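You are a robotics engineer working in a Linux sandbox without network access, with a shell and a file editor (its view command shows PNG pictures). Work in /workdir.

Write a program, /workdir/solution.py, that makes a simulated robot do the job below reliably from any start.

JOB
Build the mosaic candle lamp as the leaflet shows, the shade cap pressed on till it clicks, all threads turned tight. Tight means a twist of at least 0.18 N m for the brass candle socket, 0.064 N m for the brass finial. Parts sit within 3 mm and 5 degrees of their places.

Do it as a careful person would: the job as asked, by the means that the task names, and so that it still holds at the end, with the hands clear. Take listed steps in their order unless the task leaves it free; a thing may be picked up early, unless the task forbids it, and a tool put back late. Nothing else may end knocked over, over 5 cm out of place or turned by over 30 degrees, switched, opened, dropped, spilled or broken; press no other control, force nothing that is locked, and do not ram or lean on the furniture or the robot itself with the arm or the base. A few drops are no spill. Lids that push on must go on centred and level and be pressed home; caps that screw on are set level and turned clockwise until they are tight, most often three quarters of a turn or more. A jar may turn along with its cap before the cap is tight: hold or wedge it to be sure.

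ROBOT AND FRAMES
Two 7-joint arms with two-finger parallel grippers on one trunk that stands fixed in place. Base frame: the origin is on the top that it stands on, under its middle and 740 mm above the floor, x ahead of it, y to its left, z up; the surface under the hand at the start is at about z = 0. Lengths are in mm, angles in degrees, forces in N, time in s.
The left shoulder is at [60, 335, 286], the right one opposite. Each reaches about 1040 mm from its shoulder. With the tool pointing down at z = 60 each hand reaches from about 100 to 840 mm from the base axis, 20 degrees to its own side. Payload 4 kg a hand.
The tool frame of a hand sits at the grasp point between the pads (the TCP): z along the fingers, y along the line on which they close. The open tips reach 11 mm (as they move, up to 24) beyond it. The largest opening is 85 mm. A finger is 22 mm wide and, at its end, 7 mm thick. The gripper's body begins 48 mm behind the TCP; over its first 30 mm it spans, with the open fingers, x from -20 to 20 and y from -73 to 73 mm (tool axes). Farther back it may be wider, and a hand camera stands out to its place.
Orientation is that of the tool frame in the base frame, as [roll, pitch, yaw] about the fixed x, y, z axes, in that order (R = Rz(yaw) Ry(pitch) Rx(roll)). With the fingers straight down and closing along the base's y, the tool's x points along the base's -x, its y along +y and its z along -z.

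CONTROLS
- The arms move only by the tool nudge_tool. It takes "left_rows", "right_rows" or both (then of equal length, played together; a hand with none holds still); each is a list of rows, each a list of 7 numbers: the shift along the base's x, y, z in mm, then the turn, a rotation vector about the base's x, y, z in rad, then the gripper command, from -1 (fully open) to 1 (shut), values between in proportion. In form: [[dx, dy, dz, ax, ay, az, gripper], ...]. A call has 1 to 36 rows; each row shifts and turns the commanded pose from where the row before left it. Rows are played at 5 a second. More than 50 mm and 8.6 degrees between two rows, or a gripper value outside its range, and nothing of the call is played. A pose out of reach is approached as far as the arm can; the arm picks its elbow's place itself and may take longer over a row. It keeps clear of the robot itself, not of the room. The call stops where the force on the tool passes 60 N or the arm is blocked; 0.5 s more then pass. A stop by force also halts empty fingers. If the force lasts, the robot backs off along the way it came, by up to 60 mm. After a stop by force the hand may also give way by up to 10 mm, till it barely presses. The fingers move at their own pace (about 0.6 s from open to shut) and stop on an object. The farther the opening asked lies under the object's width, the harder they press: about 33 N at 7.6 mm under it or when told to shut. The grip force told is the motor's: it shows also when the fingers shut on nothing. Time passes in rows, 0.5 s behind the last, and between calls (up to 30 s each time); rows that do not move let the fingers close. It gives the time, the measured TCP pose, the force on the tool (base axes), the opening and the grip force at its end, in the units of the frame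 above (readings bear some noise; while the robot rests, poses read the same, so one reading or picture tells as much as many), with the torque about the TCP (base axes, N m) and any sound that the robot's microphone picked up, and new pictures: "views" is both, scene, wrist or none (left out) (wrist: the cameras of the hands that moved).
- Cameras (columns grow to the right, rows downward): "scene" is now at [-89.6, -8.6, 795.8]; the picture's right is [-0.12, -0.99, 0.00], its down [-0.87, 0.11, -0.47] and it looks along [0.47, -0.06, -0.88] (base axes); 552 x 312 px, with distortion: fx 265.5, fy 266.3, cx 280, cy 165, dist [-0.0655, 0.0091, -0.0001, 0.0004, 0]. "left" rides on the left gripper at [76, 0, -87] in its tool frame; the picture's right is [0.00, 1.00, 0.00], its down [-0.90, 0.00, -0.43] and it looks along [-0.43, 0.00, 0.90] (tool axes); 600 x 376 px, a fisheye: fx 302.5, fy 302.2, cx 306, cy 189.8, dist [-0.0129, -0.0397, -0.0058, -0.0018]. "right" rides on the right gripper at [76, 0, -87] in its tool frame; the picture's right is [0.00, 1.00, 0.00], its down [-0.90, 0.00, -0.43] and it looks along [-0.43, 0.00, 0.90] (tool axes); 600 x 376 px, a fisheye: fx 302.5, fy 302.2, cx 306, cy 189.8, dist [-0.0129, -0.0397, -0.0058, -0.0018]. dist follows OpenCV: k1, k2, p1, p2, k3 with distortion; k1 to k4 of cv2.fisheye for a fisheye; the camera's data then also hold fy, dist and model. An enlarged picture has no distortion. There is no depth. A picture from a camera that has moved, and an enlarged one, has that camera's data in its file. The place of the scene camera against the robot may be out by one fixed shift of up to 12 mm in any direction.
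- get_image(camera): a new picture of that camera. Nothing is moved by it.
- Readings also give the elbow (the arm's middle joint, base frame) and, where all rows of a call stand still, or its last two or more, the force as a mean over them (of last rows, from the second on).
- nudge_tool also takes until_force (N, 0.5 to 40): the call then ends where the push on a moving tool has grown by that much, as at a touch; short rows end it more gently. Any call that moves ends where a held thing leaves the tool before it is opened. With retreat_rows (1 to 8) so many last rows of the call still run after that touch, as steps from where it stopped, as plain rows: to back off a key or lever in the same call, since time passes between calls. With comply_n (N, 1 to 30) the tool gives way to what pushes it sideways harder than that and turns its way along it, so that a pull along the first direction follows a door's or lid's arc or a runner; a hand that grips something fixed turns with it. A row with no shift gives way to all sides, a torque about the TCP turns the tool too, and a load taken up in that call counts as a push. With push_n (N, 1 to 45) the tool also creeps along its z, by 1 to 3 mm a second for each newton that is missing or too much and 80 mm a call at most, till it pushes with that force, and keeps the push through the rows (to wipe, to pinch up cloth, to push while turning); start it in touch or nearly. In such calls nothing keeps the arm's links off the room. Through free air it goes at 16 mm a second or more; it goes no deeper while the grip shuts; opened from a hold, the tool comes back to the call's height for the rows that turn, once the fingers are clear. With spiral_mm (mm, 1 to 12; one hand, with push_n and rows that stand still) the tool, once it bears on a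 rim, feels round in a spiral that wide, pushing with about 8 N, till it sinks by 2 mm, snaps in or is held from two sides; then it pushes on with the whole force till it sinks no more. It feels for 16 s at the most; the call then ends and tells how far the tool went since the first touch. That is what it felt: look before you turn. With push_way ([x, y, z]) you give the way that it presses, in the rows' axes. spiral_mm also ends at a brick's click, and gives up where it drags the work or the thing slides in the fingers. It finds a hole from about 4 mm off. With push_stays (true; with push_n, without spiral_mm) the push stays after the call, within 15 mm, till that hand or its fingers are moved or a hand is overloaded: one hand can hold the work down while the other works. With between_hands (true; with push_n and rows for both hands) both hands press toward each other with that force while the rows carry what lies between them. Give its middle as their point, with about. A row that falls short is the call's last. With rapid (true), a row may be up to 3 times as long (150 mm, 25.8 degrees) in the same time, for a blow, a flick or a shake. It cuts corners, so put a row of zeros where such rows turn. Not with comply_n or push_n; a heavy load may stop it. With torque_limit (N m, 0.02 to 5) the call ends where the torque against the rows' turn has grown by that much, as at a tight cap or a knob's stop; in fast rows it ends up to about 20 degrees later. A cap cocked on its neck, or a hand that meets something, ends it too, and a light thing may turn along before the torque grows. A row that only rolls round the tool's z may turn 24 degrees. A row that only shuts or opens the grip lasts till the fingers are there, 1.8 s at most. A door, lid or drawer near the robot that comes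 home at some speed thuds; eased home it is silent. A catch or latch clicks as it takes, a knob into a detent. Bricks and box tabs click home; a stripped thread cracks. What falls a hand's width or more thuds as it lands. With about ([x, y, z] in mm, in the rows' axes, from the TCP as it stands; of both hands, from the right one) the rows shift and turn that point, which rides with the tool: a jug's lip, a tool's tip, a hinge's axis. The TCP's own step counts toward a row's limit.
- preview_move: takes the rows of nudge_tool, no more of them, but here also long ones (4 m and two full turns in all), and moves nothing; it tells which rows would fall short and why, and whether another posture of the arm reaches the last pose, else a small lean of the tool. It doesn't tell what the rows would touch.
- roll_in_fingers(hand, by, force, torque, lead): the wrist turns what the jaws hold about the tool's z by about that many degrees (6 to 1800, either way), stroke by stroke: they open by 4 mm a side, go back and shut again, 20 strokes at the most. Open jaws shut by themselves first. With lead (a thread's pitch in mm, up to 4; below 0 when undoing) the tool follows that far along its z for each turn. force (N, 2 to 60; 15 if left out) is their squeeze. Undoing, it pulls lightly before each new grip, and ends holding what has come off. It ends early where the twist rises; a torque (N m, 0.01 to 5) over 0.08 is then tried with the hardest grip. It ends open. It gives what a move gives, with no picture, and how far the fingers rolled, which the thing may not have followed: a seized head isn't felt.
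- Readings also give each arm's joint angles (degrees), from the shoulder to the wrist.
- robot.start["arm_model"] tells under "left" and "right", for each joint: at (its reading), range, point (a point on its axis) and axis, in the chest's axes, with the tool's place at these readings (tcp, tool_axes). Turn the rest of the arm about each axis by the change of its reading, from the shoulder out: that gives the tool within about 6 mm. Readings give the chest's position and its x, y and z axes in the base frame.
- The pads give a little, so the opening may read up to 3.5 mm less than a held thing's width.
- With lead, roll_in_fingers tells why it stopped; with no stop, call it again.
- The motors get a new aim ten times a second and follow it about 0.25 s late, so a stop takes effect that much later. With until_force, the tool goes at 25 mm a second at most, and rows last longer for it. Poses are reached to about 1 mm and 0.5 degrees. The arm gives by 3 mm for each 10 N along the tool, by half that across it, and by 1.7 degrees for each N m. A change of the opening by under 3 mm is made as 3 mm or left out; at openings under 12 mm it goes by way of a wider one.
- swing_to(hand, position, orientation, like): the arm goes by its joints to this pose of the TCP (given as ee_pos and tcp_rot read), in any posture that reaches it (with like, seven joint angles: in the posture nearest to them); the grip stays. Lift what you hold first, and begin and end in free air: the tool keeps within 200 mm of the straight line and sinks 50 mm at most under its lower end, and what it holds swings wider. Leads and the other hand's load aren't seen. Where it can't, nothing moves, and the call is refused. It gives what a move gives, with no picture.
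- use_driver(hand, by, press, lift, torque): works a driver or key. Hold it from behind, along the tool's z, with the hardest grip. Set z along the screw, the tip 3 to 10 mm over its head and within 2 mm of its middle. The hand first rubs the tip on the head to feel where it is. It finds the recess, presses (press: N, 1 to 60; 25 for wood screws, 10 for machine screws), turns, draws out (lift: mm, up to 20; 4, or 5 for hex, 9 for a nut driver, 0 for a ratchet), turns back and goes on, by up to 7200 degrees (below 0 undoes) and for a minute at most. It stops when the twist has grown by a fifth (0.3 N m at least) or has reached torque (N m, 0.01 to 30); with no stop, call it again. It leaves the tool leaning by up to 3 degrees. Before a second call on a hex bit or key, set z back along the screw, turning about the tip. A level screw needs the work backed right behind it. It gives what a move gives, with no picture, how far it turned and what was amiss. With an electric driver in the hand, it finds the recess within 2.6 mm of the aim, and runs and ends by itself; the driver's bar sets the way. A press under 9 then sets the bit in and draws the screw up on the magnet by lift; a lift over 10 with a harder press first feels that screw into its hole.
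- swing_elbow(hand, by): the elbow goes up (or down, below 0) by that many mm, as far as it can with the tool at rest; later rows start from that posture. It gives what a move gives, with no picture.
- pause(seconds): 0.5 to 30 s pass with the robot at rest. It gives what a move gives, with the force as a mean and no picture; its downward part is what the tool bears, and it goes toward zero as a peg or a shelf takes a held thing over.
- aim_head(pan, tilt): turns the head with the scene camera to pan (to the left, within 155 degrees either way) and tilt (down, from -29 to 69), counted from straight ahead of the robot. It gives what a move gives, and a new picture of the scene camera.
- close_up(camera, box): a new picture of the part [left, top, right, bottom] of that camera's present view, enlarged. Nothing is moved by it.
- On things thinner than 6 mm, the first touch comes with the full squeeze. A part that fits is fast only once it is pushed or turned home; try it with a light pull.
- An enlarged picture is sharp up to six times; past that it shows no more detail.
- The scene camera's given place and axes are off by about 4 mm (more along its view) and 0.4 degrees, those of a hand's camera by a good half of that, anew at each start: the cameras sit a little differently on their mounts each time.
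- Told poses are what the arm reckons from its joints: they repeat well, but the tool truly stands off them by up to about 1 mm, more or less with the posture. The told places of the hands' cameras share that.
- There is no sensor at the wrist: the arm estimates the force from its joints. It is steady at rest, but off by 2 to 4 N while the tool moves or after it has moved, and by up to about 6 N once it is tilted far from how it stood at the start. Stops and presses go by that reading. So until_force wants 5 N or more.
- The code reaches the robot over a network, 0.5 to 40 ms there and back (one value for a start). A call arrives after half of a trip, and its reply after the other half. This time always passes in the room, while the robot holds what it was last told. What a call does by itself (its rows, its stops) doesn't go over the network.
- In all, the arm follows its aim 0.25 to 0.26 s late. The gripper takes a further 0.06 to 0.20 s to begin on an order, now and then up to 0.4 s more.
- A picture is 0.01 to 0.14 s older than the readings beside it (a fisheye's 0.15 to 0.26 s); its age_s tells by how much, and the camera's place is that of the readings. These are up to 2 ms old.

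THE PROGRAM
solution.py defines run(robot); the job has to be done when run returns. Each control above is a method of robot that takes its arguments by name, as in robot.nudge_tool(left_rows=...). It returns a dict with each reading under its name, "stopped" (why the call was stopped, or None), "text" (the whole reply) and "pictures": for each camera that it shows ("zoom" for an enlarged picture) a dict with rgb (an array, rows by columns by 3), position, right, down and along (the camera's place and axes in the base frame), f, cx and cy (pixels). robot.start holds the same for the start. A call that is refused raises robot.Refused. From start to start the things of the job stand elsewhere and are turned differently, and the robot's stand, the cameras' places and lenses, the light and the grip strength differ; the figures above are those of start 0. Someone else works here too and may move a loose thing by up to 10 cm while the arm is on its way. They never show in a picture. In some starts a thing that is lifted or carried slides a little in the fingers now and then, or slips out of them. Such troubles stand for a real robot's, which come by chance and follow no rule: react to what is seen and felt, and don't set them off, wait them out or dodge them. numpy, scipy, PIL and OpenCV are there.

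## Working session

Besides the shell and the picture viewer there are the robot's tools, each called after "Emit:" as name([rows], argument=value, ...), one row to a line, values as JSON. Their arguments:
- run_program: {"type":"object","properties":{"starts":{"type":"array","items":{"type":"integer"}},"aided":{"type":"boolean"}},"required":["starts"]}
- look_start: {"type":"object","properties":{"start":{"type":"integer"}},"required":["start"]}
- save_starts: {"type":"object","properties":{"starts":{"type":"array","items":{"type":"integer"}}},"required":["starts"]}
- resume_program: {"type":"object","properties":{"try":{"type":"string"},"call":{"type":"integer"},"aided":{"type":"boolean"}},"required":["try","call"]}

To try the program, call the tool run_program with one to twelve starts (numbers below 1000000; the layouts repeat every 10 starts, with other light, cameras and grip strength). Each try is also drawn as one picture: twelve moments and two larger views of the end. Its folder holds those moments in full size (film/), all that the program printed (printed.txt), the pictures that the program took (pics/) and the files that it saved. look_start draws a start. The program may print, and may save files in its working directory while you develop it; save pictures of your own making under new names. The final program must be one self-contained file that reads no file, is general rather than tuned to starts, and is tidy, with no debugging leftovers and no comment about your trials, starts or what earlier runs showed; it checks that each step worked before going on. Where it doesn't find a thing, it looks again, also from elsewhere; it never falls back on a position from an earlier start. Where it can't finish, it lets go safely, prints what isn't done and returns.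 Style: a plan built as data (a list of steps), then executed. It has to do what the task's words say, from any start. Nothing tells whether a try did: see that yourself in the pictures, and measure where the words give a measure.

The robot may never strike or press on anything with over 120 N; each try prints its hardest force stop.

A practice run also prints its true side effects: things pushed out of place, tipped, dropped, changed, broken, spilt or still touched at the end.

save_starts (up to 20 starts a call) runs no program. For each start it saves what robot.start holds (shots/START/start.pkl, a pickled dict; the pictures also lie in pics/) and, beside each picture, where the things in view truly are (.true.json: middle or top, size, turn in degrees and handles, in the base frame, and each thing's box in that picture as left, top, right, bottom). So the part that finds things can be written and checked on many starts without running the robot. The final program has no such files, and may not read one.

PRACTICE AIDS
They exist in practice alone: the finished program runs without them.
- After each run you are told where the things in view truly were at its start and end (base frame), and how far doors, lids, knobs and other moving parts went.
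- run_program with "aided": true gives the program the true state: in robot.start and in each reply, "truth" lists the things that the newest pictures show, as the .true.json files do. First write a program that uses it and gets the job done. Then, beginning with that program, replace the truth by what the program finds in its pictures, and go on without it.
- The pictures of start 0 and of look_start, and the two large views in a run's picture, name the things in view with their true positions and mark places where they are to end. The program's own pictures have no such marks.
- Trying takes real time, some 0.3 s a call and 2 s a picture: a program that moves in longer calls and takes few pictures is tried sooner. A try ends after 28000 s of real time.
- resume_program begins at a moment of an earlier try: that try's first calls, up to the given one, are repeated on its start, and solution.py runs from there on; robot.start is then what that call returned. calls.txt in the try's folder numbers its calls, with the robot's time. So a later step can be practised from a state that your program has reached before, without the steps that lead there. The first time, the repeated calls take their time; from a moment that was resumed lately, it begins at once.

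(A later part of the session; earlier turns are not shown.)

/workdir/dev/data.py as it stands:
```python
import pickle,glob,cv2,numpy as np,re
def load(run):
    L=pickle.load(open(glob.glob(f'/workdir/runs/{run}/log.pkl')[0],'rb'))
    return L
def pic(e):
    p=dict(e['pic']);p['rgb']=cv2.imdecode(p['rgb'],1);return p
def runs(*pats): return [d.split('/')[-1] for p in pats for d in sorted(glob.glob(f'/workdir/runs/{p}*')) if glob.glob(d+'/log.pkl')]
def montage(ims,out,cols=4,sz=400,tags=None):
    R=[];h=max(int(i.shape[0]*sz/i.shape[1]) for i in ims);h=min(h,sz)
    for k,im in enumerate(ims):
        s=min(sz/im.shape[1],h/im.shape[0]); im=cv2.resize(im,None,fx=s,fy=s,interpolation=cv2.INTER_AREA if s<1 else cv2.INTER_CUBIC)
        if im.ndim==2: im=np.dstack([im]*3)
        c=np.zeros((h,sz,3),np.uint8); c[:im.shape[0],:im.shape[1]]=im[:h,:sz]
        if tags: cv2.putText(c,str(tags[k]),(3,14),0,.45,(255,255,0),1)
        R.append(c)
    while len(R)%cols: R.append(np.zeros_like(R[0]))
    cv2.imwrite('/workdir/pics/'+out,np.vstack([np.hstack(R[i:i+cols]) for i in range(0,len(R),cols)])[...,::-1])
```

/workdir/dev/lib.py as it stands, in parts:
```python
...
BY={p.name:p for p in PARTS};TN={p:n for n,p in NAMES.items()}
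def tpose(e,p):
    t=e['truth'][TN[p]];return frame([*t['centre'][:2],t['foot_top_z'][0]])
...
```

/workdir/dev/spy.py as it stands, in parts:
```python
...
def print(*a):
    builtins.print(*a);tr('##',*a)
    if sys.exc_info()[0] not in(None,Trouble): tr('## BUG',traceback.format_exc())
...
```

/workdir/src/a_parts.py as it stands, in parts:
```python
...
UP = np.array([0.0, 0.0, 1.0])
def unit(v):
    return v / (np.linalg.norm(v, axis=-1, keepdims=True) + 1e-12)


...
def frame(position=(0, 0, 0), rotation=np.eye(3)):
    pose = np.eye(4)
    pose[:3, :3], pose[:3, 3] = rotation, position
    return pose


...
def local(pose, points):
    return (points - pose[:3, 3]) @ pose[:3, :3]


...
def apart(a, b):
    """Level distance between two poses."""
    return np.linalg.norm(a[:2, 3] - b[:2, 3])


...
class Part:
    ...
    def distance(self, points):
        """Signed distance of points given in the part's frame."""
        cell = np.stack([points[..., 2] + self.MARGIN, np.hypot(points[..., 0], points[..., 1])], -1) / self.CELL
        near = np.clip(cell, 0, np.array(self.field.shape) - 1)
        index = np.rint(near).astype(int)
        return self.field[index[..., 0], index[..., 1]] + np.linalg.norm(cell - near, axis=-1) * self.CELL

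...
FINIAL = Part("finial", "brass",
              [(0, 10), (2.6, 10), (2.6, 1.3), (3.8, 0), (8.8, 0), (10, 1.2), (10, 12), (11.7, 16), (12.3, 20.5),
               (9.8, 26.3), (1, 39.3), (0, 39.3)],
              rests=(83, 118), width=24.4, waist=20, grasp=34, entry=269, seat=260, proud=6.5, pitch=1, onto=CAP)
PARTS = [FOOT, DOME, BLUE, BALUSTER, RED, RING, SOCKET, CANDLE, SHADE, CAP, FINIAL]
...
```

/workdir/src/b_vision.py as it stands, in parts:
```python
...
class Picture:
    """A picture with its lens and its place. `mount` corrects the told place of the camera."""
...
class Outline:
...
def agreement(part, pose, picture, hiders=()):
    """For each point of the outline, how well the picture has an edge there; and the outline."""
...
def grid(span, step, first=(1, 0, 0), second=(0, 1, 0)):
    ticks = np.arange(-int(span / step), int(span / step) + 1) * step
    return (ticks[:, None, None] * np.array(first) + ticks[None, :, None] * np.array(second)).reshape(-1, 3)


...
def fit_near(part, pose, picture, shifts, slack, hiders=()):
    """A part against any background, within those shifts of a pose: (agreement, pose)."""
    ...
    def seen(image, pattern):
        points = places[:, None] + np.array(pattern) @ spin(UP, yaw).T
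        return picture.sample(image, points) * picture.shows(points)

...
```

```bash
cd /workdir && cat src/b_vision.py
```

```text
# ------------------------------------------------------------------ pictures

CELL = 5
CELLS = np.dstack([*np.mgrid[-300:1000:CELL, -900:600:CELL], np.zeros((260, 300))])      # a map of the table top


class Picture:
    """A picture with its lens and its place. `mount` corrects the told place of the camera."""

    def __init__(self, data, mount=np.eye(4), table=None):
        self.rgb = cv2.GaussianBlur(data["rgb"].astype(np.float32), (0, 0), 0.7)
        self.told = frame(data["position"], np.column_stack([data["right"], data["down"], data["along"]]))
        self.pose = self.told @ mount
        self.focal = np.array([data["f"], data.get("fy", data["f"])], float)
        self.centre = np.array([data["cx"], data["cy"]], float)
        self.size = np.array(self.rgb.shape[1::-1])
        # The lens, as a table from the angle off its axis to the distance from the picture's centre.
        self.angles = np.linspace(0, 1.2, 1200)
        k = data.get("dist", [0, 0])
        if data.get("model") == "fisheye":
            self.radii = self.angles * np.polyval([*k[::-1], 1], self.angles ** 2)
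        else:
            self.radii = np.tan(self.angles) * np.polyval([k[1], k[0], 1], np.tan(self.angles) ** 2)
        self.table = self.commonest_tint() if table is None else table

    @property
    def eye(self):
        return self.pose[:3, 3]

    def project(self, points):
        x, y, z = np.moveaxis(local(self.pose, points), -1, 0)
        off = np.hypot(x, y) + 1e-9
        radius = np.interp(np.arctan2(off, z), self.angles, self.radii, right=50) / off
        return np.stack([x * radius, y * radius], -1) * self.focal + self.centre

    def point_at(self, pixel, z):
        """Where the ray through a pixel meets that height."""
        off = (np.asarray(pixel) - self.centre) / self.focal
        angle = np.interp(np.linalg.norm(off), self.radii, self.angles)
        ray = self.pose[:3, :3] @ np.r_[unit(off) * np.sin(angle), np.cos(angle)]
        return self.eye + ray * (z - self.eye[2]) / min(ray[2], -0.05)

    def grain(self, point):
        """The size of a pixel at a point."""
        ray = unit(point - self.eye)
        steps = np.linalg.svd(ray[None])[2][1:]
        return 1 / max(np.linalg.norm(self.project(point + steps) - self.project(point), axis=1).min(), 0.05)

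    def shows(self, points, margin=2):
        pixels = self.project(points)
        return ((pixels >= margin) & (pixels < self.size - margin)).all(-1)

    def sample(self, image, points):
        pixels = self.project(points).astype(np.float32).reshape(-1, points.shape[-2], 2)
        values = cv2.remap(image, pixels, None, cv2.INTER_LINEAR, borderMode=cv2.BORDER_REPLICATE)
        return values.reshape(points.shape[:-1] + image.shape[2:])

    @cached_property
    def tint(self):
        """Red and blue against green, free of the brightness."""
        return (self.rgb[..., ::2] - self.rgb[..., 1:2]) / (self.rgb.sum(-1, keepdims=True) + 12)

    def commonest_tint(self):
        """The tint of the table: the least red one among those that fill much of the picture."""
        tints = cv2.blur(self.tint, (5, 5))[self.rgb.sum(-1) > 150]
        counts, reds, blues = np.histogram2d(*tints.T, bins=80, range=[(-0.2, 0.2)] * 2)
        counts = ndimage.gaussian_filter(counts, 1.5)
        i, j = np.argwhere((counts == ndimage.maximum_filter(counts, 5)) & (counts >= 0.3 * counts.max()))[0]
        return np.median(tints[np.linalg.norm(tints - [reds[i], blues[j]], axis=1) < 0.025], axis=0)

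    @cached_property
    def foreign(self):
        """0 where the picture shows the bare table, 1 where it shows something else."""
        off = np.linalg.norm(cv2.GaussianBlur(self.tint, (0, 0), 0.6) - self.table, axis=-1)
        level = np.maximum(0.4 * cv2.dilate(off, np.ones((5, 5))), 0.038)
        mask = np.maximum(np.clip(1.5 * off / level - 1, 0, 1), self.rgb.sum(-1) < 70).astype(np.float32)
        return ndimage.grey_closing(mask, 5)

    @cached_property
    def paper(self):
        """1 where the picture is as pale as paper."""
        pale = np.linalg.norm(self.tint - self.table - [0.055, 0.04], axis=-1) < 0.045
        bright = self.rgb.sum(-1) > 0.8 * np.median(self.rgb.sum(-1))
        return ndimage.grey_closing(np.float32(pale & bright), 5)

    @cached_property
    def features(self):
        """Two colour differences and a little of the brightness, in which edges are sought."""
        return np.dstack([self.rgb[..., ::2] - self.rgb[..., 1:2], 0.4 * self.rgb[..., 1]])

    def patches(self):
        """Whatever lies on the table with table round it: (point, radius, colour), the largest first."""
        gaps, _ = ndimage.label(self.foreign < 0.5)
        mask = np.bincount(gaps.ravel())[gaps] < 150
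        depth = cv2.distanceTransform(np.uint8(mask | (gaps == 0)), cv2.DIST_L2, 5)
        peaks = np.argwhere((depth >= 2.5) & (depth == cv2.dilate(depth, np.ones((5, 5)))))
        angles = np.radians(np.arange(0, 360, 10))
        circle, taken = np.column_stack([np.sin(angles), np.cos(angles)]), []
        for peak in sorted(peaks, key=lambda peak: -depth[tuple(peak)]):
            size = depth[tuple(peak)]
            round_ = ndimage.map_coordinates(self.foreign, (peak + circle * (1.5 * size + 3)).T, order=0, cval=1)
            if round_.mean() > 0.6 or any(np.linalg.norm(peak - other) < 1.3 * reach for other, reach in taken):
                continue
            taken.append((peak, size))
            inside = np.int32(peak + circle * size * np.array([0.3, 0.55, 0.8])[:, None, None]).reshape(-1, 2)
            tint = np.median(self.tint[tuple(np.clip(inside, 0, self.size[::-1] - 1).T)], axis=0) - self.table
            colour = min(TINTS, key=lambda name: np.linalg.norm(tint - TINTS[name]))
            point = self.point_at(peak[::-1], np.median([part.middle[2] for part in PARTS if part.colour == colour]))
            yield point, size * self.grain(point), colour


# ------------------------------------------------------------------ fitting parts to pictures

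@dataclass
class Outline:
    """Points on the edges that a part shows, with their directions across the edge."""
    points: np.ndarray
    normals: np.ndarray
    outer: np.ndarray      # whether the background lies beside the point


def outline(part, pose, eye, hiders=(), count=60):
    """The silhouette and the creases of a part, without what it or the `hiders` cover."""
    eye_here = local(pose, eye)
    away, bearing = np.hypot(*eye_here[:2]) + 1e-6, np.arctan2(eye_here[1], eye_here[0])
    spacing = 2 * np.pi * max(part.radius, 16) / count
    corners = part.corners
    sides = np.roll(corners, -1, axis=0) - corners
    faces = unit(sides[:, ::-1] * [1, -1])
    rows = []      # radius, height, bearing from the eye's, and the edge's direction (outward, round, up)
    for i, (corner, side, face) in enumerate(zip(corners, sides, faces)):
        if corner[0] == 0 and side[0] == 0:
            continue
        level = corner - [0, eye_here[2]]
        if abs(face @ level) < abs(face[0] * away):
            graze, steps = np.arccos(face @ level / (face[0] * away)), int(np.linalg.norm(side) / spacing) + 1
            rows += [(*(corner + side * (k + 0.5) / steps), sign * graze, side[0], 0, side[1])
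                     for k in range(steps) for sign in (-1, 1)]
        if corner[0] > 0:
            round_ = np.linspace(0, 2 * np.pi, max(int(2 * np.pi * corner[0] / spacing), 24), endpoint=False)
            this, last = (f @ level < f[0] * away * np.cos(round_) for f in (face, faces[i - 1]))
            sharp = face @ faces[i - 1] < 0.75 and side @ faces[i - 1] < 0
            rows += [(*corner, angle, 0, 1, 0) for angle in round_[(this != last) | (this & last & sharp)]]
    r, z, angle, outward, round_, up = np.array(rows).T
    cos, sin = np.cos(angle + bearing), np.sin(angle + bearing)
    points = np.column_stack([r * cos, r * sin, z])
    rays = unit(eye_here - points)
    normals = unit(np.cross(rays, np.column_stack([outward * cos - round_ * sin, outward * sin + round_ * cos, up])))

    path = rays[:, None] * np.arange(1, 2.5 * part.radius + part.height, 1.5 + spacing / 8)[:, None]
    visible = part.distance(points[:, None] + path).min(1) > -0.4
    points, normals, path = points[visible], normals[visible], path[visible]
    beside = [part.distance((points + side * normals)[:, None] - path + path[:, :1]).min(1) for side in (-1.2, 1.2)]
    normals *= np.where(beside[1] >= beside[0], 1, -1)[:, None]
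    points, normals, outer = place(pose, points), normals @ pose[:3, :3].T, np.maximum(*beside) > 0.5
    for other, other_pose in hiders:
        path = points[:, None] + unit(eye - points)[:, None] * np.arange(1, 330, 3)[:, None]
        visible = other.distance(local(other_pose, path)).min(1) > -0.3
        points, normals, outer = points[visible], normals[visible], outer[visible]
    return Outline(points, normals, outer)


def edge_profiles(picture, edges, span, rough=False):
    """How strong an edge is at each offset across the outline: offsets, and strengths from 0 to 1.

    With `rough`, only the borders against the table count.
    """
    step = max(picture.grain(edges.points.mean(0)) * 0.7, span / 30)
    offsets = np.arange(-int(span / step) - 10, int(span / step) + 11) * step
    across = edges.points[:, None] + edges.normals[:, None] * offsets[:, None]
    if rough:
        fall = -ndimage.gaussian_filter1d(picture.sample(picture.foreign, across), 1.3, axis=1, order=1)
        return offsets, np.clip(4 * fall, 0, 1) * (edges.outer & picture.shows(edges.points, 6))[:, None]
    values = picture.sample(picture.features, across)
    slope = np.linalg.norm(ndimage.gaussian_filter1d(values, 1.3, axis=1, order=1), axis=-1)
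    slope /= ndimage.gaussian_filter1d(values[..., 2], 2, axis=1) + 12
    crest = ndimage.maximum_filter1d(slope, 9, axis=1)
    peak = slope - ndimage.grey_opening(slope, (1, 15))
    strength = (slope / (crest + 1e-9)) ** 4 * peak ** 2 / (peak ** 2 + 0.035 ** 2)
    strength[:, :3] = strength[:, -3:] = 0
    return offsets, strength * picture.shows(edges.points, 6)[:, None]


def rigid_rates(edges, pivot):
    """How a shift (mm) and a turn (rad) about the pivot move each point across its edge."""
    return np.hstack([edges.normals, np.cross(edges.points - pivot, edges.normals)])


def nudged(pose, change, pivot):
    return shifted(turned(pose, cv2.Rodrigues(change[3:])[0], pivot), change[:3])


def pull_to_edges(sets, slack, done, reach):
    """The change of the unknowns that brings outlines onto edges.

    Each set holds offsets, strengths and rates. `slack` is how far each unknown is trusted to
    stay from its first value, and `done` how far it has already gone.
    """
    change = np.zeros(len(slack))
    for blur in np.geomspace(reach, reach / 3, 6):
        normal, pull = np.diag(1 / slack ** 2), -(done + change) / slack ** 2
        for offsets, strength, rates in sets:
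            step = offsets[1] - offsets[0]
            width = max(blur, 1.5 * step)
            misses = offsets - (rates @ change)[:, None]
            weights = strength * np.exp(-0.5 * (misses / width) ** 2)
            total = weights.sum(1) + 1e-9
            trust = total / (total + 1.0) / (width + 0.3) ** 2
            normal += rates.T @ (rates * trust[:, None])
            pull += rates.T @ (trust * (weights * misses).sum(1) / total)
        change += np.linalg.solve(normal, pull)
    return change


UPRIGHT = np.array([10, 10, 1e-3, 1e-6, 1e-6, 1e-6])     # slack of a part that stands on a known height
FALLEN = np.array([10, 10, 0.7, 0.03, 0.03, 0.5])
LEANING = np.array([10, 10, 1.5, 0.06, 0.06, 0.5])


def refine(part, pose, pictures, slack, hiders=(), reach=2.0):
    """The nearby pose whose outline lies best on the edges in the pictures."""
    done = np.zeros(6)
    for reach in (reach, reach / 2, reach / 4, 0.4):
        pivot, sets = place(pose, UP * part.height / 2), []
        for picture in pictures:
            edges = outline(part, pose, picture.eye, hiders, 90)
            if len(edges.points):
                sets.append((*edge_profiles(picture, edges, 2.5 * reach + 0.5), rigid_rates(edges, pivot)))
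        change = pull_to_edges(sets, slack, done, reach)
        pose, done = nudged(pose, change, pivot), done + change
    return pose


def agreement(part, pose, picture, hiders=()):
    """For each point of the outline, how well the picture has an edge there; and the outline."""
    edges = outline(part, pose, picture.eye, hiders, 90)
    if len(edges.points) == 0:
        return np.zeros(0), edges
    offsets, strength = edge_profiles(picture, edges, 1.0)
    width = 0.35 + 0.5 * (offsets[1] - offsets[0])
    return (strength * np.exp(-0.5 * (offsets / width) ** 4)).max(1), edges


def grid(span, step, first=(1, 0, 0), second=(0, 1, 0)):
    ticks = np.arange(-int(span / step), int(span / step) + 1) * step
    return (ticks[:, None, None] * np.array(first) + ticks[None, :, None] * np.array(second)).reshape(-1, 3)


def standing_out(picture, edges, shifts):
    """For each shift of an outline, how well it has something inside it and the table outside."""
    if edges.outer.sum() < 8:
        return np.zeros(len(shifts))
    points, normals = edges.points[edges.outer], edges.normals[edges.outer]
    gap = max(1.0, 1.3 * picture.grain(points[0]))
    inside, outside = (picture.sample(picture.foreign, shifts[:, None] + (points + side * normals))
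                       for side in (-gap - 1.2, gap))
    return (inside * (1.25 - outside) * picture.shows(shifts[:, None] + points)).mean(1) - 0.25


def scan_table(part, pose, picture, span, step, hiders=()):
    """The level shift of a pose at which it stands out best from the table: (score, pose)."""
    shifts = grid(span, step)
    scores = standing_out(picture, outline(part, pose, picture.eye, hiders, 36), shifts)
    return scores.max(), shifted(pose, shifts[scores.argmax()])


def likeness(part, pose, pictures):
    """How well the pictures show this part, so posed, on the table. Holes, studs and wicks count extra."""
    marks = []
    for picture in pictures:
        matches, edges = agreement(part, pose, picture)
        details = matches[np.linalg.norm(local(pose, edges.points)[:, :2], axis=1) < 6]
        marks.append((matches.mean() + standing_out(picture, edges, np.zeros((1, 3)))[0]) / 2
                     + 0.2 * np.clip((details - 0.45).sum() / 20, -1, 1))
    return np.mean(marks)


def recognise(parts, pictures, point, fallen):
    """Which of the parts the pictures show near a point, and how it lies: (likeness, part, pose)."""
    eye, found = pictures[0].eye, []
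    for part in parts:
        guesses = []
        for rotation in part.attitudes()[:None if fallen else 1]:
            height = place(part.on_table(rotation, point), part.middle)[2]
            pose = part.on_table(rotation, point + (eye - point) * (height - point[2]) / (eye[2] - point[2]))
            guesses.append(scan_table(part, pose, pictures[0], 7 + part.height / 8, 1.3))
        ranked = sorted(guesses[1:], key=lambda guess: -guess[0])
        for _, pose in guesses[:1] + ranked[:12] + [guess for guess in ranked[12:] if tilt_of(guess[1]) > 179]:
            upright = tilt_of(pose) < 1
            pose = refine(part, pose, pictures, UPRIGHT if upright else FALLEN, reach=2.5)
            found.append((likeness(part, pose, pictures) + 0.02 * upright, part, pose))
    return max(found, key=lambda entry: entry[0])


def fit_near(part, pose, picture, shifts, slack, hiders=()):
    """A part against any background, within those shifts of a pose: (agreement, pose)."""
    edges = outline(part, pose, picture.eye, hiders, 50)
    if len(edges.points) < 8:
        return 0.0, pose
    gap = max(0.6, 1.5 * picture.grain(pose[:3, 3]))
    one, two = (picture.sample(picture.features, shifts[:, None] + (edges.points + side * edges.normals))
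                for side in (-gap, gap))
    contrast = np.linalg.norm(one - two, axis=-1) / (one[..., 2] + two[..., 2] + 24)
    scores, tries = (contrast / (contrast + 0.12)).mean(1), [pose]
    for _ in range(3):
        best = shifts[scores.argmax()]
        tries.append(shifted(pose, best))
        scores[np.linalg.norm(shifts - best, axis=1) < 3] = 0
    tries = [refine(part, each, [picture], slack, hiders, reach=1.2) for each in tries]
    matches = [agreement(part, each, picture, hiders)[0] for each in tries]
    return max(zip([each.sum() / max(len(each), 8) for each in matches], tries), key=lambda fit: fit[0])


def fit_on_foot(part, foot, picture, hiders):
    """A part that lies flat on the foot's slope or leans on its rim: (agreement, pose)."""
    fits = []
    for way, tilt in product(range(0, 360, 30), (0, 180)):
        slope = foot @ frame(UP * 24.3, spin(UP, way) @ spin([0, 1, 0], 13.5))
        guess = slope @ part.on_table(spin([0, 1, 0], tilt), np.array([FOOT.radius + 2, 0, 0]))
        fits.append(fit_near(part, guess, picture, grid(24, 1.5, *slope[:3, :2].T), LEANING, hiders))
    return max(fits, key=lambda fit: fit[0])


def calibrate(pictures, foot):
    """From pictures of the foot taken all round it: the camera's mount, and the foot's pose."""
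    slack, done = np.array([10, 10, 3, 3, 4, 0.005, 0.005, 0.005]), np.zeros(8)
    mount, start = np.eye(4), foot[:2, 3]
    for reach in (7.0, 4.0, 2.0, 1.0, 0.6, 0.4):
        sets = []
        for picture in pictures:
            picture.pose = picture.told @ mount
            edges = outline(FOOT, foot, picture.eye, count=120)
            rates = rigid_rates(edges, picture.eye)
            axes = picture.pose[:3, :3]
            sets.append((*edge_profiles(picture, edges, 2.5 * reach + 0.5, rough=reach > 1),
                         np.hstack([rates[:, :2], -rates[:, :3] @ axes, -rates[:, 3:] @ axes])))
        done += pull_to_edges(sets, slack, done, reach)
        foot = frame(np.r_[start + done[:2], 0])
        mount = frame(done[2:5], cv2.Rodrigues(done[5:])[0])
    return mount, foot


def leaflet_likeness(picture, places, yaw):
    """For each place, how well the picture shows the leaflet's face there, and the table round its base."""
    half, slope, table = LEAFLET_WIDTH / 2, LEAFLET_RAKE / LEAFLET_HEIGHT, 1 - picture.foreign
    along, back = np.linspace(12 - half, half - 12, 9), np.linspace(-12, 12 - LEAFLET_DEPTH, 5)

    def seen(image, pattern):
        points = places[:, None] + np.array(pattern) @ spin(UP, yaw).T
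        return picture.sample(image, points) * picture.shows(points)

    face = seen(picture.paper - table, [(-z * slope, y, z) for z in (50, 150, 250) for y in along[::2]])
    front = seen(picture.paper, [(-6 * slope, y, 6) for y in along]) * seen(table, [(5, y, 0) for y in along])
    sides = [seen(picture.foreign, [(x, side * (half - 5), 0) for x in back])
             * seen(table, [(x, side * (half + 5), 0) for x in back]) for side in (-1, 1)]
    return face.mean(1) + front.mean(1) + 0.7 * np.mean(sides, axis=2).max(0)


def find_leaflet(overview, closer):
    """The leaflet's pose, roughly from an overview and then finely from closer pictures; None if it isn't seen."""
    def best(places, yaws, weights):
        scores = np.array([sum(weight * leaflet_likeness(picture, places, yaw) for picture, weight in weights)
                           for yaw in yaws])
        i, j = np.unravel_index(scores.argmax(), scores.shape)
        return scores[i, j], places[j], yaws[i]

    bare = overview.shows(CELLS) & (overview.sample(overview.foreign, CELLS) < 0.5)
    rim = CELLS[ndimage.binary_dilation(bare, iterations=2) & ~bare]
    score, point, yaw = best(rim, np.arange(0, 360, 3), [(overview, 1)])
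    if score < 1.6:
        return None
    _, point, yaw = best(point + grid(24, 3), yaw + np.arange(-3, 4), [(overview, 0.3), *product(closer, [1])])
    return frame(point, spin(UP, yaw))
```

```bash
cd /workdir && cat dev/spy.py dev/drop.py dev/ed.py dev/t.sh dev/v1.py dev/marks.py; df -h /workdir | tail -1; nproc
```

```text
# ================= dev wrapper
import pickle,time,builtins,sys,traceback,os
LOGF=open('trace.txt','w')
def tr(*a): builtins.print(*a,file=LOGF,flush=True)
def print(*a):
    builtins.print(*a);tr('##',*a)
    if sys.exc_info()[0] not in(None,Trouble): tr('## BUG',traceback.format_exc())
np.set_printoptions(suppress=True,precision=1,linewidth=200)
NAMES={'brass lamp foot':FOOT,'brass dome':DOME,'blue bead':BLUE,'brass baluster':BALUSTER,'red bead':RED,'brass shade ring':RING,'brass candle socket':SOCKET,'short lamp candle':CANDLE,'mosaic lamp shade':SHADE,'brass shade cap':CAP,'brass finial':FINIAL}
BYN={p.name:p for p in PARTS}
TM={};T={};LOG=[];G={'n':0}
class Spy:
    def __init__(s,robot):
        s.robot=robot;s.start=dict(robot.start);s.Refused=robot.Refused;s.take(s.start)
    def take(s,r):
        for t in r.get('truth') or []:
            if 'tilt' not in t: continue
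            old=T.get(t['name']);T[t['name']]=t
            if old and (np.abs(np.subtract(old['centre'],t['centre'])).max()>1.5 or abs(old['tilt']-t['tilt'])>2): tr('CHANGE',t['name'],old['centre'],'->',t['centre'],'tilt',t['tilt'])
    def __getattr__(s,n):
        f=getattr(s.robot,n)
        def g(**k):
            who='<'.join(fr.name for fr in traceback.extract_stack()[::-1][2:9] if fr.name not in('w','follow','move','go','carry_out','call','settle','zoom','zoom_on','run','<module>','<listcomp>','<genexpr>','_run_code'))[:60]
            G['n']+=1;t0=time.time()
            try: r=f(**k)
            except s.Refused as e: tr('REFUSED',n,e);raise
            e=TM.setdefault(n,[0,0]);e[0]+=1;e[1]=round(e[1]+time.time()-t0,1)
            if n in('get_image','close_up'):
                s.take(r);p=r['pictures']['zoom' if n=='close_up' else k['camera']];q=dict(p);q['rgb']=cv2.imencode('.png',p['rgb'])[1];b=G['b']
                LOG.append(dict(tag=who,n=G['n'],pic=q,tool=b.hand.pose,width=b.hand.width,truth=dict(T),mount=b.eyes.mount,table=b.eyes.table,step=G.get('step'),hold=b.hand.hold,load=b.hand.load and b.hand.load.name,poses={p.name:v for p,v in b.world.poses.items()},lamp=[p.name for p in b.world.lamp]))
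                tr('  #%d pic%d'%(G['n'],len(LOG)-1),n,who)
            elif n=='preview_move': tr('  #%d preview'%G['n'],r['text'][:200])
            elif n!='pause':
                h='left' if 'left_rows' in k or k.get('hand')=='left' else 'right'
                tr('  #%d'%G['n'],r['time_s'],h[0],len(k.get(h+'_rows',[])),r[h+'_ee_pos'],np.round(r[h+'_tcp_rot']).astype(int).tolist(),'F',r[h+'_force'],'Tz',r[h+'_ft_torque'][2],'w',r[h+'_gripper_width'],int(r[h+'_grip_force']),'q',np.round(r[h+'_joint angles']).astype(int).tolist(),'el',int(r[h+'_elbow'][2]),n if n=='swing_elbow' else who[:40],(r['stopped'] or '').replace('(%s hand)'%h,'').split(';')[0][11:70],r.get('heard') or '',('ROLLED %s in %s: %s'%(r.get('fingers rolled'),r.get('strokes'),r['stopped'])) if n=='roll_in_fingers' else '')
            return r
        return g
def err(part,pose):
    t=[T.get(n) for n,p in NAMES.items() if p is part][0]
    if t is None or pose is None: return ''
    return 'err %s tilt %.1f/%d'%(place(pose,UP*part.height/2)-np.r_[t['centre'][:2],np.mean(t['foot_top_z'])],tilt_of(pose),t['tilt'])
def watch(name,show,owner=None):
    f=getattr(owner,name) if owner else globals()[name]
    def w(*a,**k):
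        t0=time.process_time();r=f(*a,**k);e=TM.setdefault('cpu '+name,[0,0]);e[0]+=1;e[1]=round(e[1]+time.process_time()-t0,2)
        if show and not (name=='fit_near' and any(fr.name=='fit_on_foot' for fr in traceback.extract_stack())): tr('   >',name,show(r,*a,**k))
        return r
    setattr(owner,name,w) if owner else globals().__setitem__(name,w)
watch('fit_near',lambda r,part,*a,**k:'%s mark %.2f %s %s'%(part.name,r[0],r[1][:3,3],err(part,r[1])))
watch('recognise',lambda r,parts,pics,point,fallen:'%s of %d at %s: %s %.2f %s %s'%('fallen' if fallen else 'upright',len(parts),point[:2],r[1].name,r[0],r[2][:3,3],err(r[1],r[2])))
watch('calibrate',lambda r,*a:'%s %s %s'%(r[0][:3,3],np.degrees(rotvec(r[0][:3,:3]))*10,err(FOOT,r[1])))
watch('sight_load',lambda r,s:'%s hold %s %s'%(r[:3,3],s.hand.hold[:3,3],err(s.hand.load,r)),Eyes)
watch('inspect',lambda r,s,part:'%s %.1f'%(part.name,r),Builder)
watch('fit_on_foot',lambda r,part,*a:'BEST %s mark %.2f %s %s'%(part.name,r[0],r[1][:3,3],err(part,r[1])))
watch('still_there',lambda r,s,p:r,Eyes)
watch('route',None,Planner);watch('viewpoint',None,Planner)
watch('find_leaflet',lambda r,*a:'%s %s'%(None if r is None else place(r,np.array([-96.5,0,0])),T.get('leaflet',{}).get('centre')))
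def dump(b):
    w=b.world;nm=lambda d:{p.name:v for p,v in d.items()}
    return dict(poses=nm(w.poses),marks=nm(w.marks),last=nm(w.last_seen),lamp=[p.name for p in w.lamp],leaflet=w.leaflet,bare=w.bare.copy(),mount=b.eyes.mount,table=b.eyes.table,heard=b.hand.heard,opening=b.hand.opening,lens=G['lens'],lens_tool=b.eyes.lens_tool,n=G['n'],T=dict(T))
def restore(b,d):
    w=b.world;nm=lambda d:{BYN[p]:v for p,v in d.items()}
    w.poses,w.marks,w.last_seen,w.lamp,w.leaflet,w.bare=nm(d['poses']),nm(d['marks']),nm(d['last']),[BYN[p] for p in d['lamp']],d['leaflet'],d['bare']
    b.eyes.mount,b.eyes.table,b.hand.heard,b.hand.opening,b.eyes.lens_tool=d['mount'],d['table'],d['heard'],d['opening'],d['lens_tool'];T.update(d['T'])
_init,_carry,_run=Builder.__init__,Builder.carry_out,run
STATES={}
def init(b,robot):
    d=None
    if RESUME:
        d=pickle.load(open('/workdir/runs/%s/states.pkl'%RESUME[0],'rb'))[RESUME[1]];robot.start['pictures']={'right':d['lens'],'scene':d['lens']};G['n']=d['n']
    G['lens']=robot.start['pictures']['right'];_init(b,robot);G['b']=b
    if d:
        restore(b,d);t=T['leaflet'];R=spin(UP,t['yaw']-90);b.world.leaflet=frame(np.r_[t['centre'][:2],0]+R[:,0]*96.5,R)
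def carry(b,step):
    G['step']=step.words;STATES[step.words]=dump(b);tr('=== STEP',step.words,'after call',G['n'])
    r=_carry(b,step);t=[T.get(n) for n,p in NAMES.items() if p is step.details.get('part')]
    if t and t[0]: tr('=== TRUE',t[0]['name'],t[0]['centre'],t[0]['foot_top_z'],'tilt',t[0]['tilt'],'yaw',t[0]['yaw'],'foot',T['brass lamp foot']['centre'],T['brass lamp foot']['yaw'])
    return r
Builder.__init__,Builder.carry_out=init,carry
RESUME=None
def run(robot):
    if RESUME: del PLAN[:[s.words for s in PLAN].index(RESUME[1])]
    try: _run(Spy(robot))
    except Exception: tr(traceback.format_exc());builtins.print(traceback.format_exc()[-600:])
    finally: tr(TM,'cpu',time.process_time());pickle.dump(LOG,open('log.pkl','wb'));pickle.dump(STATES,open('states.pkl','wb'))

# deliberate drops, to exercise the recovery
_follow=Hand.follow
DROPS={}
def follow(h,poses,**o):
    if 'rng' not in G:
        G['rng']=np.random.default_rng(int(abs(h.link.readings['right_ee_pos'][0])*10)+int(h.link.robot.start['pictures']['right']['rgb'].sum())%1000)
        for i in G['rng'].choice(np.arange(1,11),NDROPS,replace=False): DROPS[PARTS[i]]=float(G['rng'].uniform(10,DROP_SPAN))
        tr('DROPS',{p.name:round(n) for p,n in DROPS.items()})
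    if h.load in DROPS and 'until_force' not in o:
        way=np.cumsum(np.linalg.norm(np.diff([p[:3,3] for p in [h.aim,*poses]],axis=0),axis=1));n=int(np.searchsorted(way,DROPS[h.load]))
        if n>=len(poses): DROPS[h.load]-=way[-1]
        else:
            del DROPS[h.load];n=min(max(n-1,0),28);poses=(poses+[poses[-1]]*max(n+6-len(poses),0))[:36];rows=rows_along([h.aim,*poses],0)
            for r in rows[n:n+4]: r[6]=1-2*min(h.load.width+14,85)/85
            builtins.print('drop',h.load.name,poses[n][:3,3].round());tr('## DROP',h.load.name,poses[n][:3,3])
            h.link.call('nudge_tool',right_rows=rows);h.aim=h.pose
            return _follow(h,[h.aim])
    return _follow(h,poses,**o)
Hand.follow=follow
NDROPS,DROP_SPAN=4,260
def edit(p,*pairs):
    p='/workdir/'+p;s=open(p).read()
    for a,b in pairs:
        assert s.count(a)==1,(p,a,s.count(a))
        s=s.replace(a,b)
    open(p,'w').write(s)
def between(p,a,b):
    s=open('/workdir/'+p).read();i=s.index(a);return s[i:s.index(b,i)] if b else s[i:]
#!/bin/bash
# t.sh run pattern n [skip]
grep -A$3 -m1 "$2" /workdir/runs/$1/trace.txt | grep -v "close_up\|get_image" | tail -n +${4:-1} | sed -E 's/F \[[^]]*\] Tz \S+//; s/ +/ /g' | cut -c1-165
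from lib import *
import sys
r=sys.argv[1];L=load(r);ims=[];tags=[]
for i in map(int,sys.argv[2:]):
    e=L[i];P=Picture(pic(e),e['mount'],e['table']);im=np.uint8(P.rgb).copy()
    if e['tag'].startswith('wide'):
        for pt,rad,col in P.patches():
            uv=P.project(pt);cv2.circle(im,tuple(np.int32(uv)),int(rad/P.grain(pt)),(255,0,255),1);cv2.putText(im,'%s %d'%(col[:4],rad),tuple(np.int32(uv)),0,.35,(255,255,0))
    ims.append(im);tags.append(i)
montage(ims,'v1.png',3,600,tags)
import glob,re,numpy as np,sys,collections
D=collections.defaultdict(lambda:[[],[]])
for f in sorted(sum([glob.glob(f'../runs/{r}_*/trace.txt') for r in sys.argv[1:]],[])):
    who=''
    for l in open(f):
        m=re.match(r'  #\d+ pic\d+ \S+ (\w+)',l)
        if m: who=m.group(1)
        m=re.match(r'   > fit_near (.*) mark (\S+) \[.*\] err \[(.*)\]',l)
        if m:
            e=np.linalg.norm(np.array(m.group(3).split(),float));D[who,m.group(1)][int(e>6)].append(float(m.group(2)))
for k in sorted(D):
    if k[0] in('sight_fitted','still_there'): print(k,'true',len(D[k][0]),np.percentile(D[k][0] or [0],[0,10,50]).round(2),'false',len(D[k][1]),sorted(D[k][1])[-4:])
/dev/vda        252G  6.0G   76G   8% /
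2
```

```bash
cd /workdir && cat dev/lib.py; ls runs | tail -45 | tr '\n' ' '; du -sh runs; grep -n "candle mark" runs/029_*1030*/trace.txt | head -20; ls runs/029* -d
```

```text
import sys,types
def build(*files):
    m=types.ModuleType('sol');sys.modules['sol']=m
    exec(compile(''.join(open('/workdir/src/'+f).read() for f in files),'/workdir/dev/_cat.py','exec'),m.__dict__)
    open('/workdir/dev/_cat.py','w').write(''.join(open('/workdir/src/'+f).read() for f in files))
    return m
import glob,os
build(*sorted(os.path.basename(f) for f in glob.glob('/workdir/src/?_*.py')))
from sol import *
from data import *
NAMES={'brass lamp foot':FOOT,'brass dome':DOME,'blue bead':BLUE,'brass baluster':BALUSTER,'red bead':RED,'brass shade ring':RING,'brass candle socket':SOCKET,'short lamp candle':CANDLE,'mosaic lamp shade':SHADE,'brass shade cap':CAP,'brass finial':FINIAL}
BY={p.name:p for p in PARTS};TN={p:n for n,p in NAMES.items()}
def tpose(e,p):
    t=e['truth'][TN[p]];return frame([*t['centre'][:2],t['foot_top_z'][0]])
def draw(P,part,pose,hiders=(),im=None,size=None):
    if im is None: im=np.clip(P.rgb*1.25,0,255).astype(np.uint8).copy()
    a,e=agreement(part,pose,P,hiders)
    for uv,q,o in zip(P.project(e.points),a,e.outer):
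        cv2.circle(im,tuple(np.rint(uv*8).astype(int)),16 if o else 11,(0,255,0) if q>.5 else (255,0,255),-1,shift=3)
    return im
def table_of(L,cam='right'): return Picture(pic([e for e in L if e['tag']=='survey1'][0])).table
020_start615 020_start716 020_start817 020_start9 021_start0 022_start0 023_start1000 023_start1001 023_start1002 023_start1003 023_start1004 023_start1005 023_start1006 023_start1007 023_start1008 023_start1009 024_start1010 024_start1011 024_start1012 024_start1013 024_start1014 024_start1015 024_start1016 024_start1017 024_start1018 024_start1019 025_start1020 025_start1021 025_start1022 025_start1023 025_start1024 025_start1025 025_start1026 025_start1027 028_start1020 029_start1030 029_start1031 029_start1032 029_start1033 029_start1034 029_start1035 029_start1036 029_start1037 029_start1038 029_start1039 4.4G	runs
475:   > fit_near candle mark 0.70 [ 478.7 -270.2    0. ] err [-1.3  0.8  2.5] tilt 0.0/0
480:   > fit_near candle mark 0.67 [ 478.3 -269.6   -0. ] err [-1.7  0.4  2. ] tilt 0.0/1
481:   > fit_near candle mark 0.73 [ 478.2 -269.4   -0.2] err [-1.8  0.4  1.8] tilt 0.6/1
493:   > fit_near candle mark 0.53 [ 441.3 -139.   145.5] err [  3. 115. 155.] tilt 0.6/90
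499:   > fit_near candle mark 0.30 [ 445.8 -135.1  145.5] err [  7.5 118.9 155. ] tilt 0.6/90
504:   > fit_near candle mark 0.29 [ 445.8 -135.2  145.5] err [  7.6 118.9 155. ] tilt 0.6/90
509:   > fit_near candle mark 0.29 [ 445.8 -135.2  145.5] err [  7.5 118.8 155. ] tilt 0.6/90
514:   > fit_near candle mark 0.30 [ 445.8 -135.2  145.5] err [  7.5 118.8 155. ] tilt 0.6/90
519:   > fit_near candle mark 0.30 [ 445.8 -135.2  145.5] err [  7.5 118.8 155. ] tilt 0.6/90
524:   > fit_near candle mark 0.29 [ 445.8 -135.2  145.5] err [  7.5 118.9 155. ] tilt 0.6/90
runs/029_start1030
runs/029_start1031
runs/029_start1032
runs/029_start1033
runs/029_start1034
runs/029_start1035
runs/029_start1036
runs/029_start1037
runs/029_start1038
runs/029_start1039
```

```bash
cd /workdir/dev && cat data.py | head -30; sed -n 484,495p ../runs/029_start1030/trace.txt | cut -c1-170; cat > ver.py <<'E'
from lib import *
import collections
# for each inspect picture: the true part, and the hypothesis that the next part is there too
def hidden_seen(part,pose,P,hiders):
    out=[]
    for o,op in hiders:
        m,e=agreement(o,op,P,[h for h in hiders if h[0] is not o])
        if not len(m): continue
        path=e.points[:,None]+unit(P.eye-e.points)[:,None]*np.arange(3,200,2)[:,None]
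        hid=part.distance(local(pose,path)).min(1)<-1.0
        out.append(m[hid])
    out=np.concatenate(out) if out else np.zeros(0)
    return out.mean() if len(out) else 0,len(out)
D=collections.defaultdict(list)
for r in sorted(glob.glob('../runs/029_*'))+sorted(glob.glob('../runs/025_*')):
    L=load(os.path.basename(r));seen=set()
    for i,e in enumerate(L):
        if not e['tag'].startswith('sight_fitted'): continue
        P=Picture(pic(e),e['mount'],e['table'])
        lamp=[BY[n] for n in e['lamp']];part=lamp[-1]
        if (part,e['step']) in seen: continue
        seen.add((part,e['step']))
        H=[(p,e['poses'][p.name]) for p in lamp if p is not part]
        t=tpose(e,part);there=apart(t,e['poses']['foot'])<6
        for q,hid,truth in ((part,H,there),(PARTS[min(PARTS.index(part)+1,10)],H+[(part,frame([*e['poses'][part.name][:2,3],t[2,3]]))],False)):
            if q is part and not truth==there or (q is FINIAL and part is FINIAL and not truth) or (q is not part and not there): continue
            guess=frame([*e['poses'][q.onto.name][:2,3],q.seat]) if q.onto.name in e['poses'] else None
            if guess is None: continue
            slack=np.array([q.play,q.play,5,.015,.015,1e-6])
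            sh=(UP*np.arange(-2,q.proud+4,.8)[:,None,None]+grid(q.play,1)).reshape(-1,3)
            m,pose=fit_near(q,guess,P,sh,slack,hid)
            h,n=hidden_seen(q,pose,P,hid)
            D[q.name,bool(truth)].append((m,h,n))
for k in sorted(D):
    a=np.array(D[k]);print(k,len(a),'mark',np.percentile(a[:,0],[0,50,100]).round(2),'hidden',np.percentile(a[:,1],[0,50,100]).round(2),'diff',np.percentile(a[:,0]-a[:,1],[0,50,100]).round(2),'n',int(np.median(a[:,2])))
E
time python ver.py
```

```text
import pickle,glob,cv2,numpy as np,re
def load(run):
    L=pickle.load(open(glob.glob(f'/workdir/runs/{run}/log.pkl')[0],'rb'))
    return L
def pic(e):
    p=dict(e['pic']);p['rgb']=cv2.imdecode(p['rgb'],1);return p
def runs(*pats): return [d.split('/')[-1] for p in pats for d in sorted(glob.glob(f'/workdir/runs/{p}*')) if glob.glob(d+'/log.pkl')]
def montage(ims,out,cols=4,sz=400,tags=None):
    R=[];h=max(int(i.shape[0]*sz/i.shape[1]) for i in ims);h=min(h,sz)
    for k,im in enumerate(ims):
        s=min(sz/im.shape[1],h/im.shape[0]); im=cv2.resize(im,None,fx=s,fy=s,interpolation=cv2.INTER_AREA if s<1 else cv2.INTER_CUBIC)
        if im.ndim==2: im=np.dstack([im]*3)
        c=np.zeros((h,sz,3),np.uint8); c[:im.shape[0],:im.shape[1]]=im[:h,:sz]
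        if tags: cv2.putText(c,str(tags[k]),(3,14),0,.45,(255,255,0),1)
        R.append(c)
    while len(R)%cols: R.append(np.zeros_like(R[0]))
    cv2.imwrite('/workdir/pics/'+out,np.vstack([np.hstack(R[i:i+cols]) for i in range(0,len(R),cols)])[...,::-1])
  #317 593.2 r 18 [440.3, -139.7, 210.9] [180, 0, 42] F [-1.6, -0.8, 0.6] Tz 0.09 w 0.0 30 q [24, 21, -3, 99, 2, 60, 14] el 678 travel<carry_to_lamp<lower_onto_lamp<put  
  #318 594.0 r 1 [440.5, -139.8, 211.2] [180, 0, 42] F [-1.8, -0.8, 0.7] Tz 0.09 w 0.0 30 q [24, 21, -3, 99, 2, 60, 14] el 678 travel<carry_to_lamp<lower_onto_lamp   
## While trying to stand the candle in its socket: the candle slipped out of the fingers.
  #319 594.9 r 1 [440.5, -139.8, 211.2] [180, 0, 42] F [-1.5, -0.8, 0.6] Tz 0.07 w 14.0 0 q [24, 21, -3, 99, 2, 60, 14] el 678 grip<empty_hands<carry   
  #320 596.0 r 3 [482.5, -101.8, 222.5] [-180, 0, 42] F [-1.2, -1.1, 0.9] Tz 0.08 w 85.0 0 q [26, 28, -3, 86, 1, 66, 13] el 659 travel<round_the_lamp<inspect   
CHANGE short lamp candle [480.0, -270.0, 19.0] -> [438.0, -254.0, 12.0] tilt 90
  #322 pic125 close_up sight_foot<sight_lamp<inspect<put_on
   > fit_near foot mark 0.91 [ 441.2 -139.1    0. ] err [-0.8  0.9  0. ] tilt 0.0/0
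  #323 pic126 close_up sight_fitted<inspect<put_on<carry
   > fit_near candle mark 0.53 [ 441.3 -139.   145.5] err [  3. 115. 155.] tilt 0.6/90
   > inspect candle 4.5
## While trying to stand the candle in its socket: the candle sits 5 mm above its seat.
('baluster', False) 15 mark [0.1  0.12 0.15] hidden [0.62 0.72 0.81] diff [-0.68 -0.6  -0.5 ] n 92
('baluster', True) 10 mark [0.59 0.62 0.66] hidden [0.01 0.03 0.07] diff [0.55 0.59 0.64] n 94
('blue bead', False) 18 mark [0.17 0.2  0.25] hidden [0.61 0.77 0.87] diff [-0.69 -0.57 -0.41] n 23
('blue bead', True) 11 mark [0.68 0.73 0.78] hidden [0.06 0.12 0.15] diff [0.56 0.63 0.68] n 36
('candle', False) 25 mark [0.12 0.22 0.56] hidden [0.2  0.49 0.86] diff [-0.69 -0.28  0.06] n 47
('candle', True) 8 mark [0.65 0.7  0.73] hidden [0.02 0.04 0.05] diff [0.62 0.67 0.72] n 47
('candle socket', False) 11 mark [0.18 0.19 0.41] hidden [0.61 0.78 0.82] diff [-0.64 -0.54 -0.39] n 60
('candle socket', True) 21 mark [0.76 0.79 0.83] hidden [0.04 0.11 0.19] diff [0.58 0.69 0.79] n 100
('dome', False) 6 mark [0.09 0.1  0.13] hidden [0.66 0.7  0.78] diff [-0.66 -0.6  -0.57] n 8
('dome', True) 12 mark [0.64 0.69 0.73] hidden [0.01 0.03 0.06] diff [0.58 0.66 0.69] n 10
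('finial', False) 18 mark [0.06 0.14 0.38] hidden [0.36 0.57 0.7 ] diff [-0.56 -0.41 -0.08] n 46
('finial', True) 26 mark [0.24 0.59 0.67] hidden [0.02 0.08 0.22] diff [0.19 0.52 0.6 ] n 49
('red bead', False) 13 mark [0.21 0.26 0.31] hidden [0.54 0.78 0.93] diff [-0.7  -0.51 -0.23] n 52
('red bead', True) 11 mark [0.67 0.75 0.77] hidden [0.17 0.22 0.27] diff [0.42 0.54 0.59] n 51
('shade', False) 11 mark [0.04 0.04 0.17] hidden [0.52 0.64 0.72] diff [-0.67 -0.61 -0.4 ] n 558
('shade', True) 7 mark [0.67 0.73 0.76] hidden [0.23 0.25 0.29] diff [0.42 0.48 0.53] n 699
('shade cap', False) 9 mark [0.17 0.23 0.32] hidden [0.35 0.56 0.68] diff [-0.46 -0.35 -0.1 ] n 95
('shade cap', True) 18 mark [0.67 0.71 0.75] hidden [0.08 0.1  0.13] diff [0.54 0.61 0.67] n 95
('shade ring', False) 17 mark [0.1  0.13 0.17] hidden [0.55 0.7  0.85] diff [-0.72 -0.57 -0.41] n 135
('shade ring', True) 7 mark [0.7  0.73 0.74] hidden [0.1  0.15 0.17] diff [0.55 0.58 0.6 ] n 168
real	1m54.941s
user	1m52.159s
sys	0m0.964s
```

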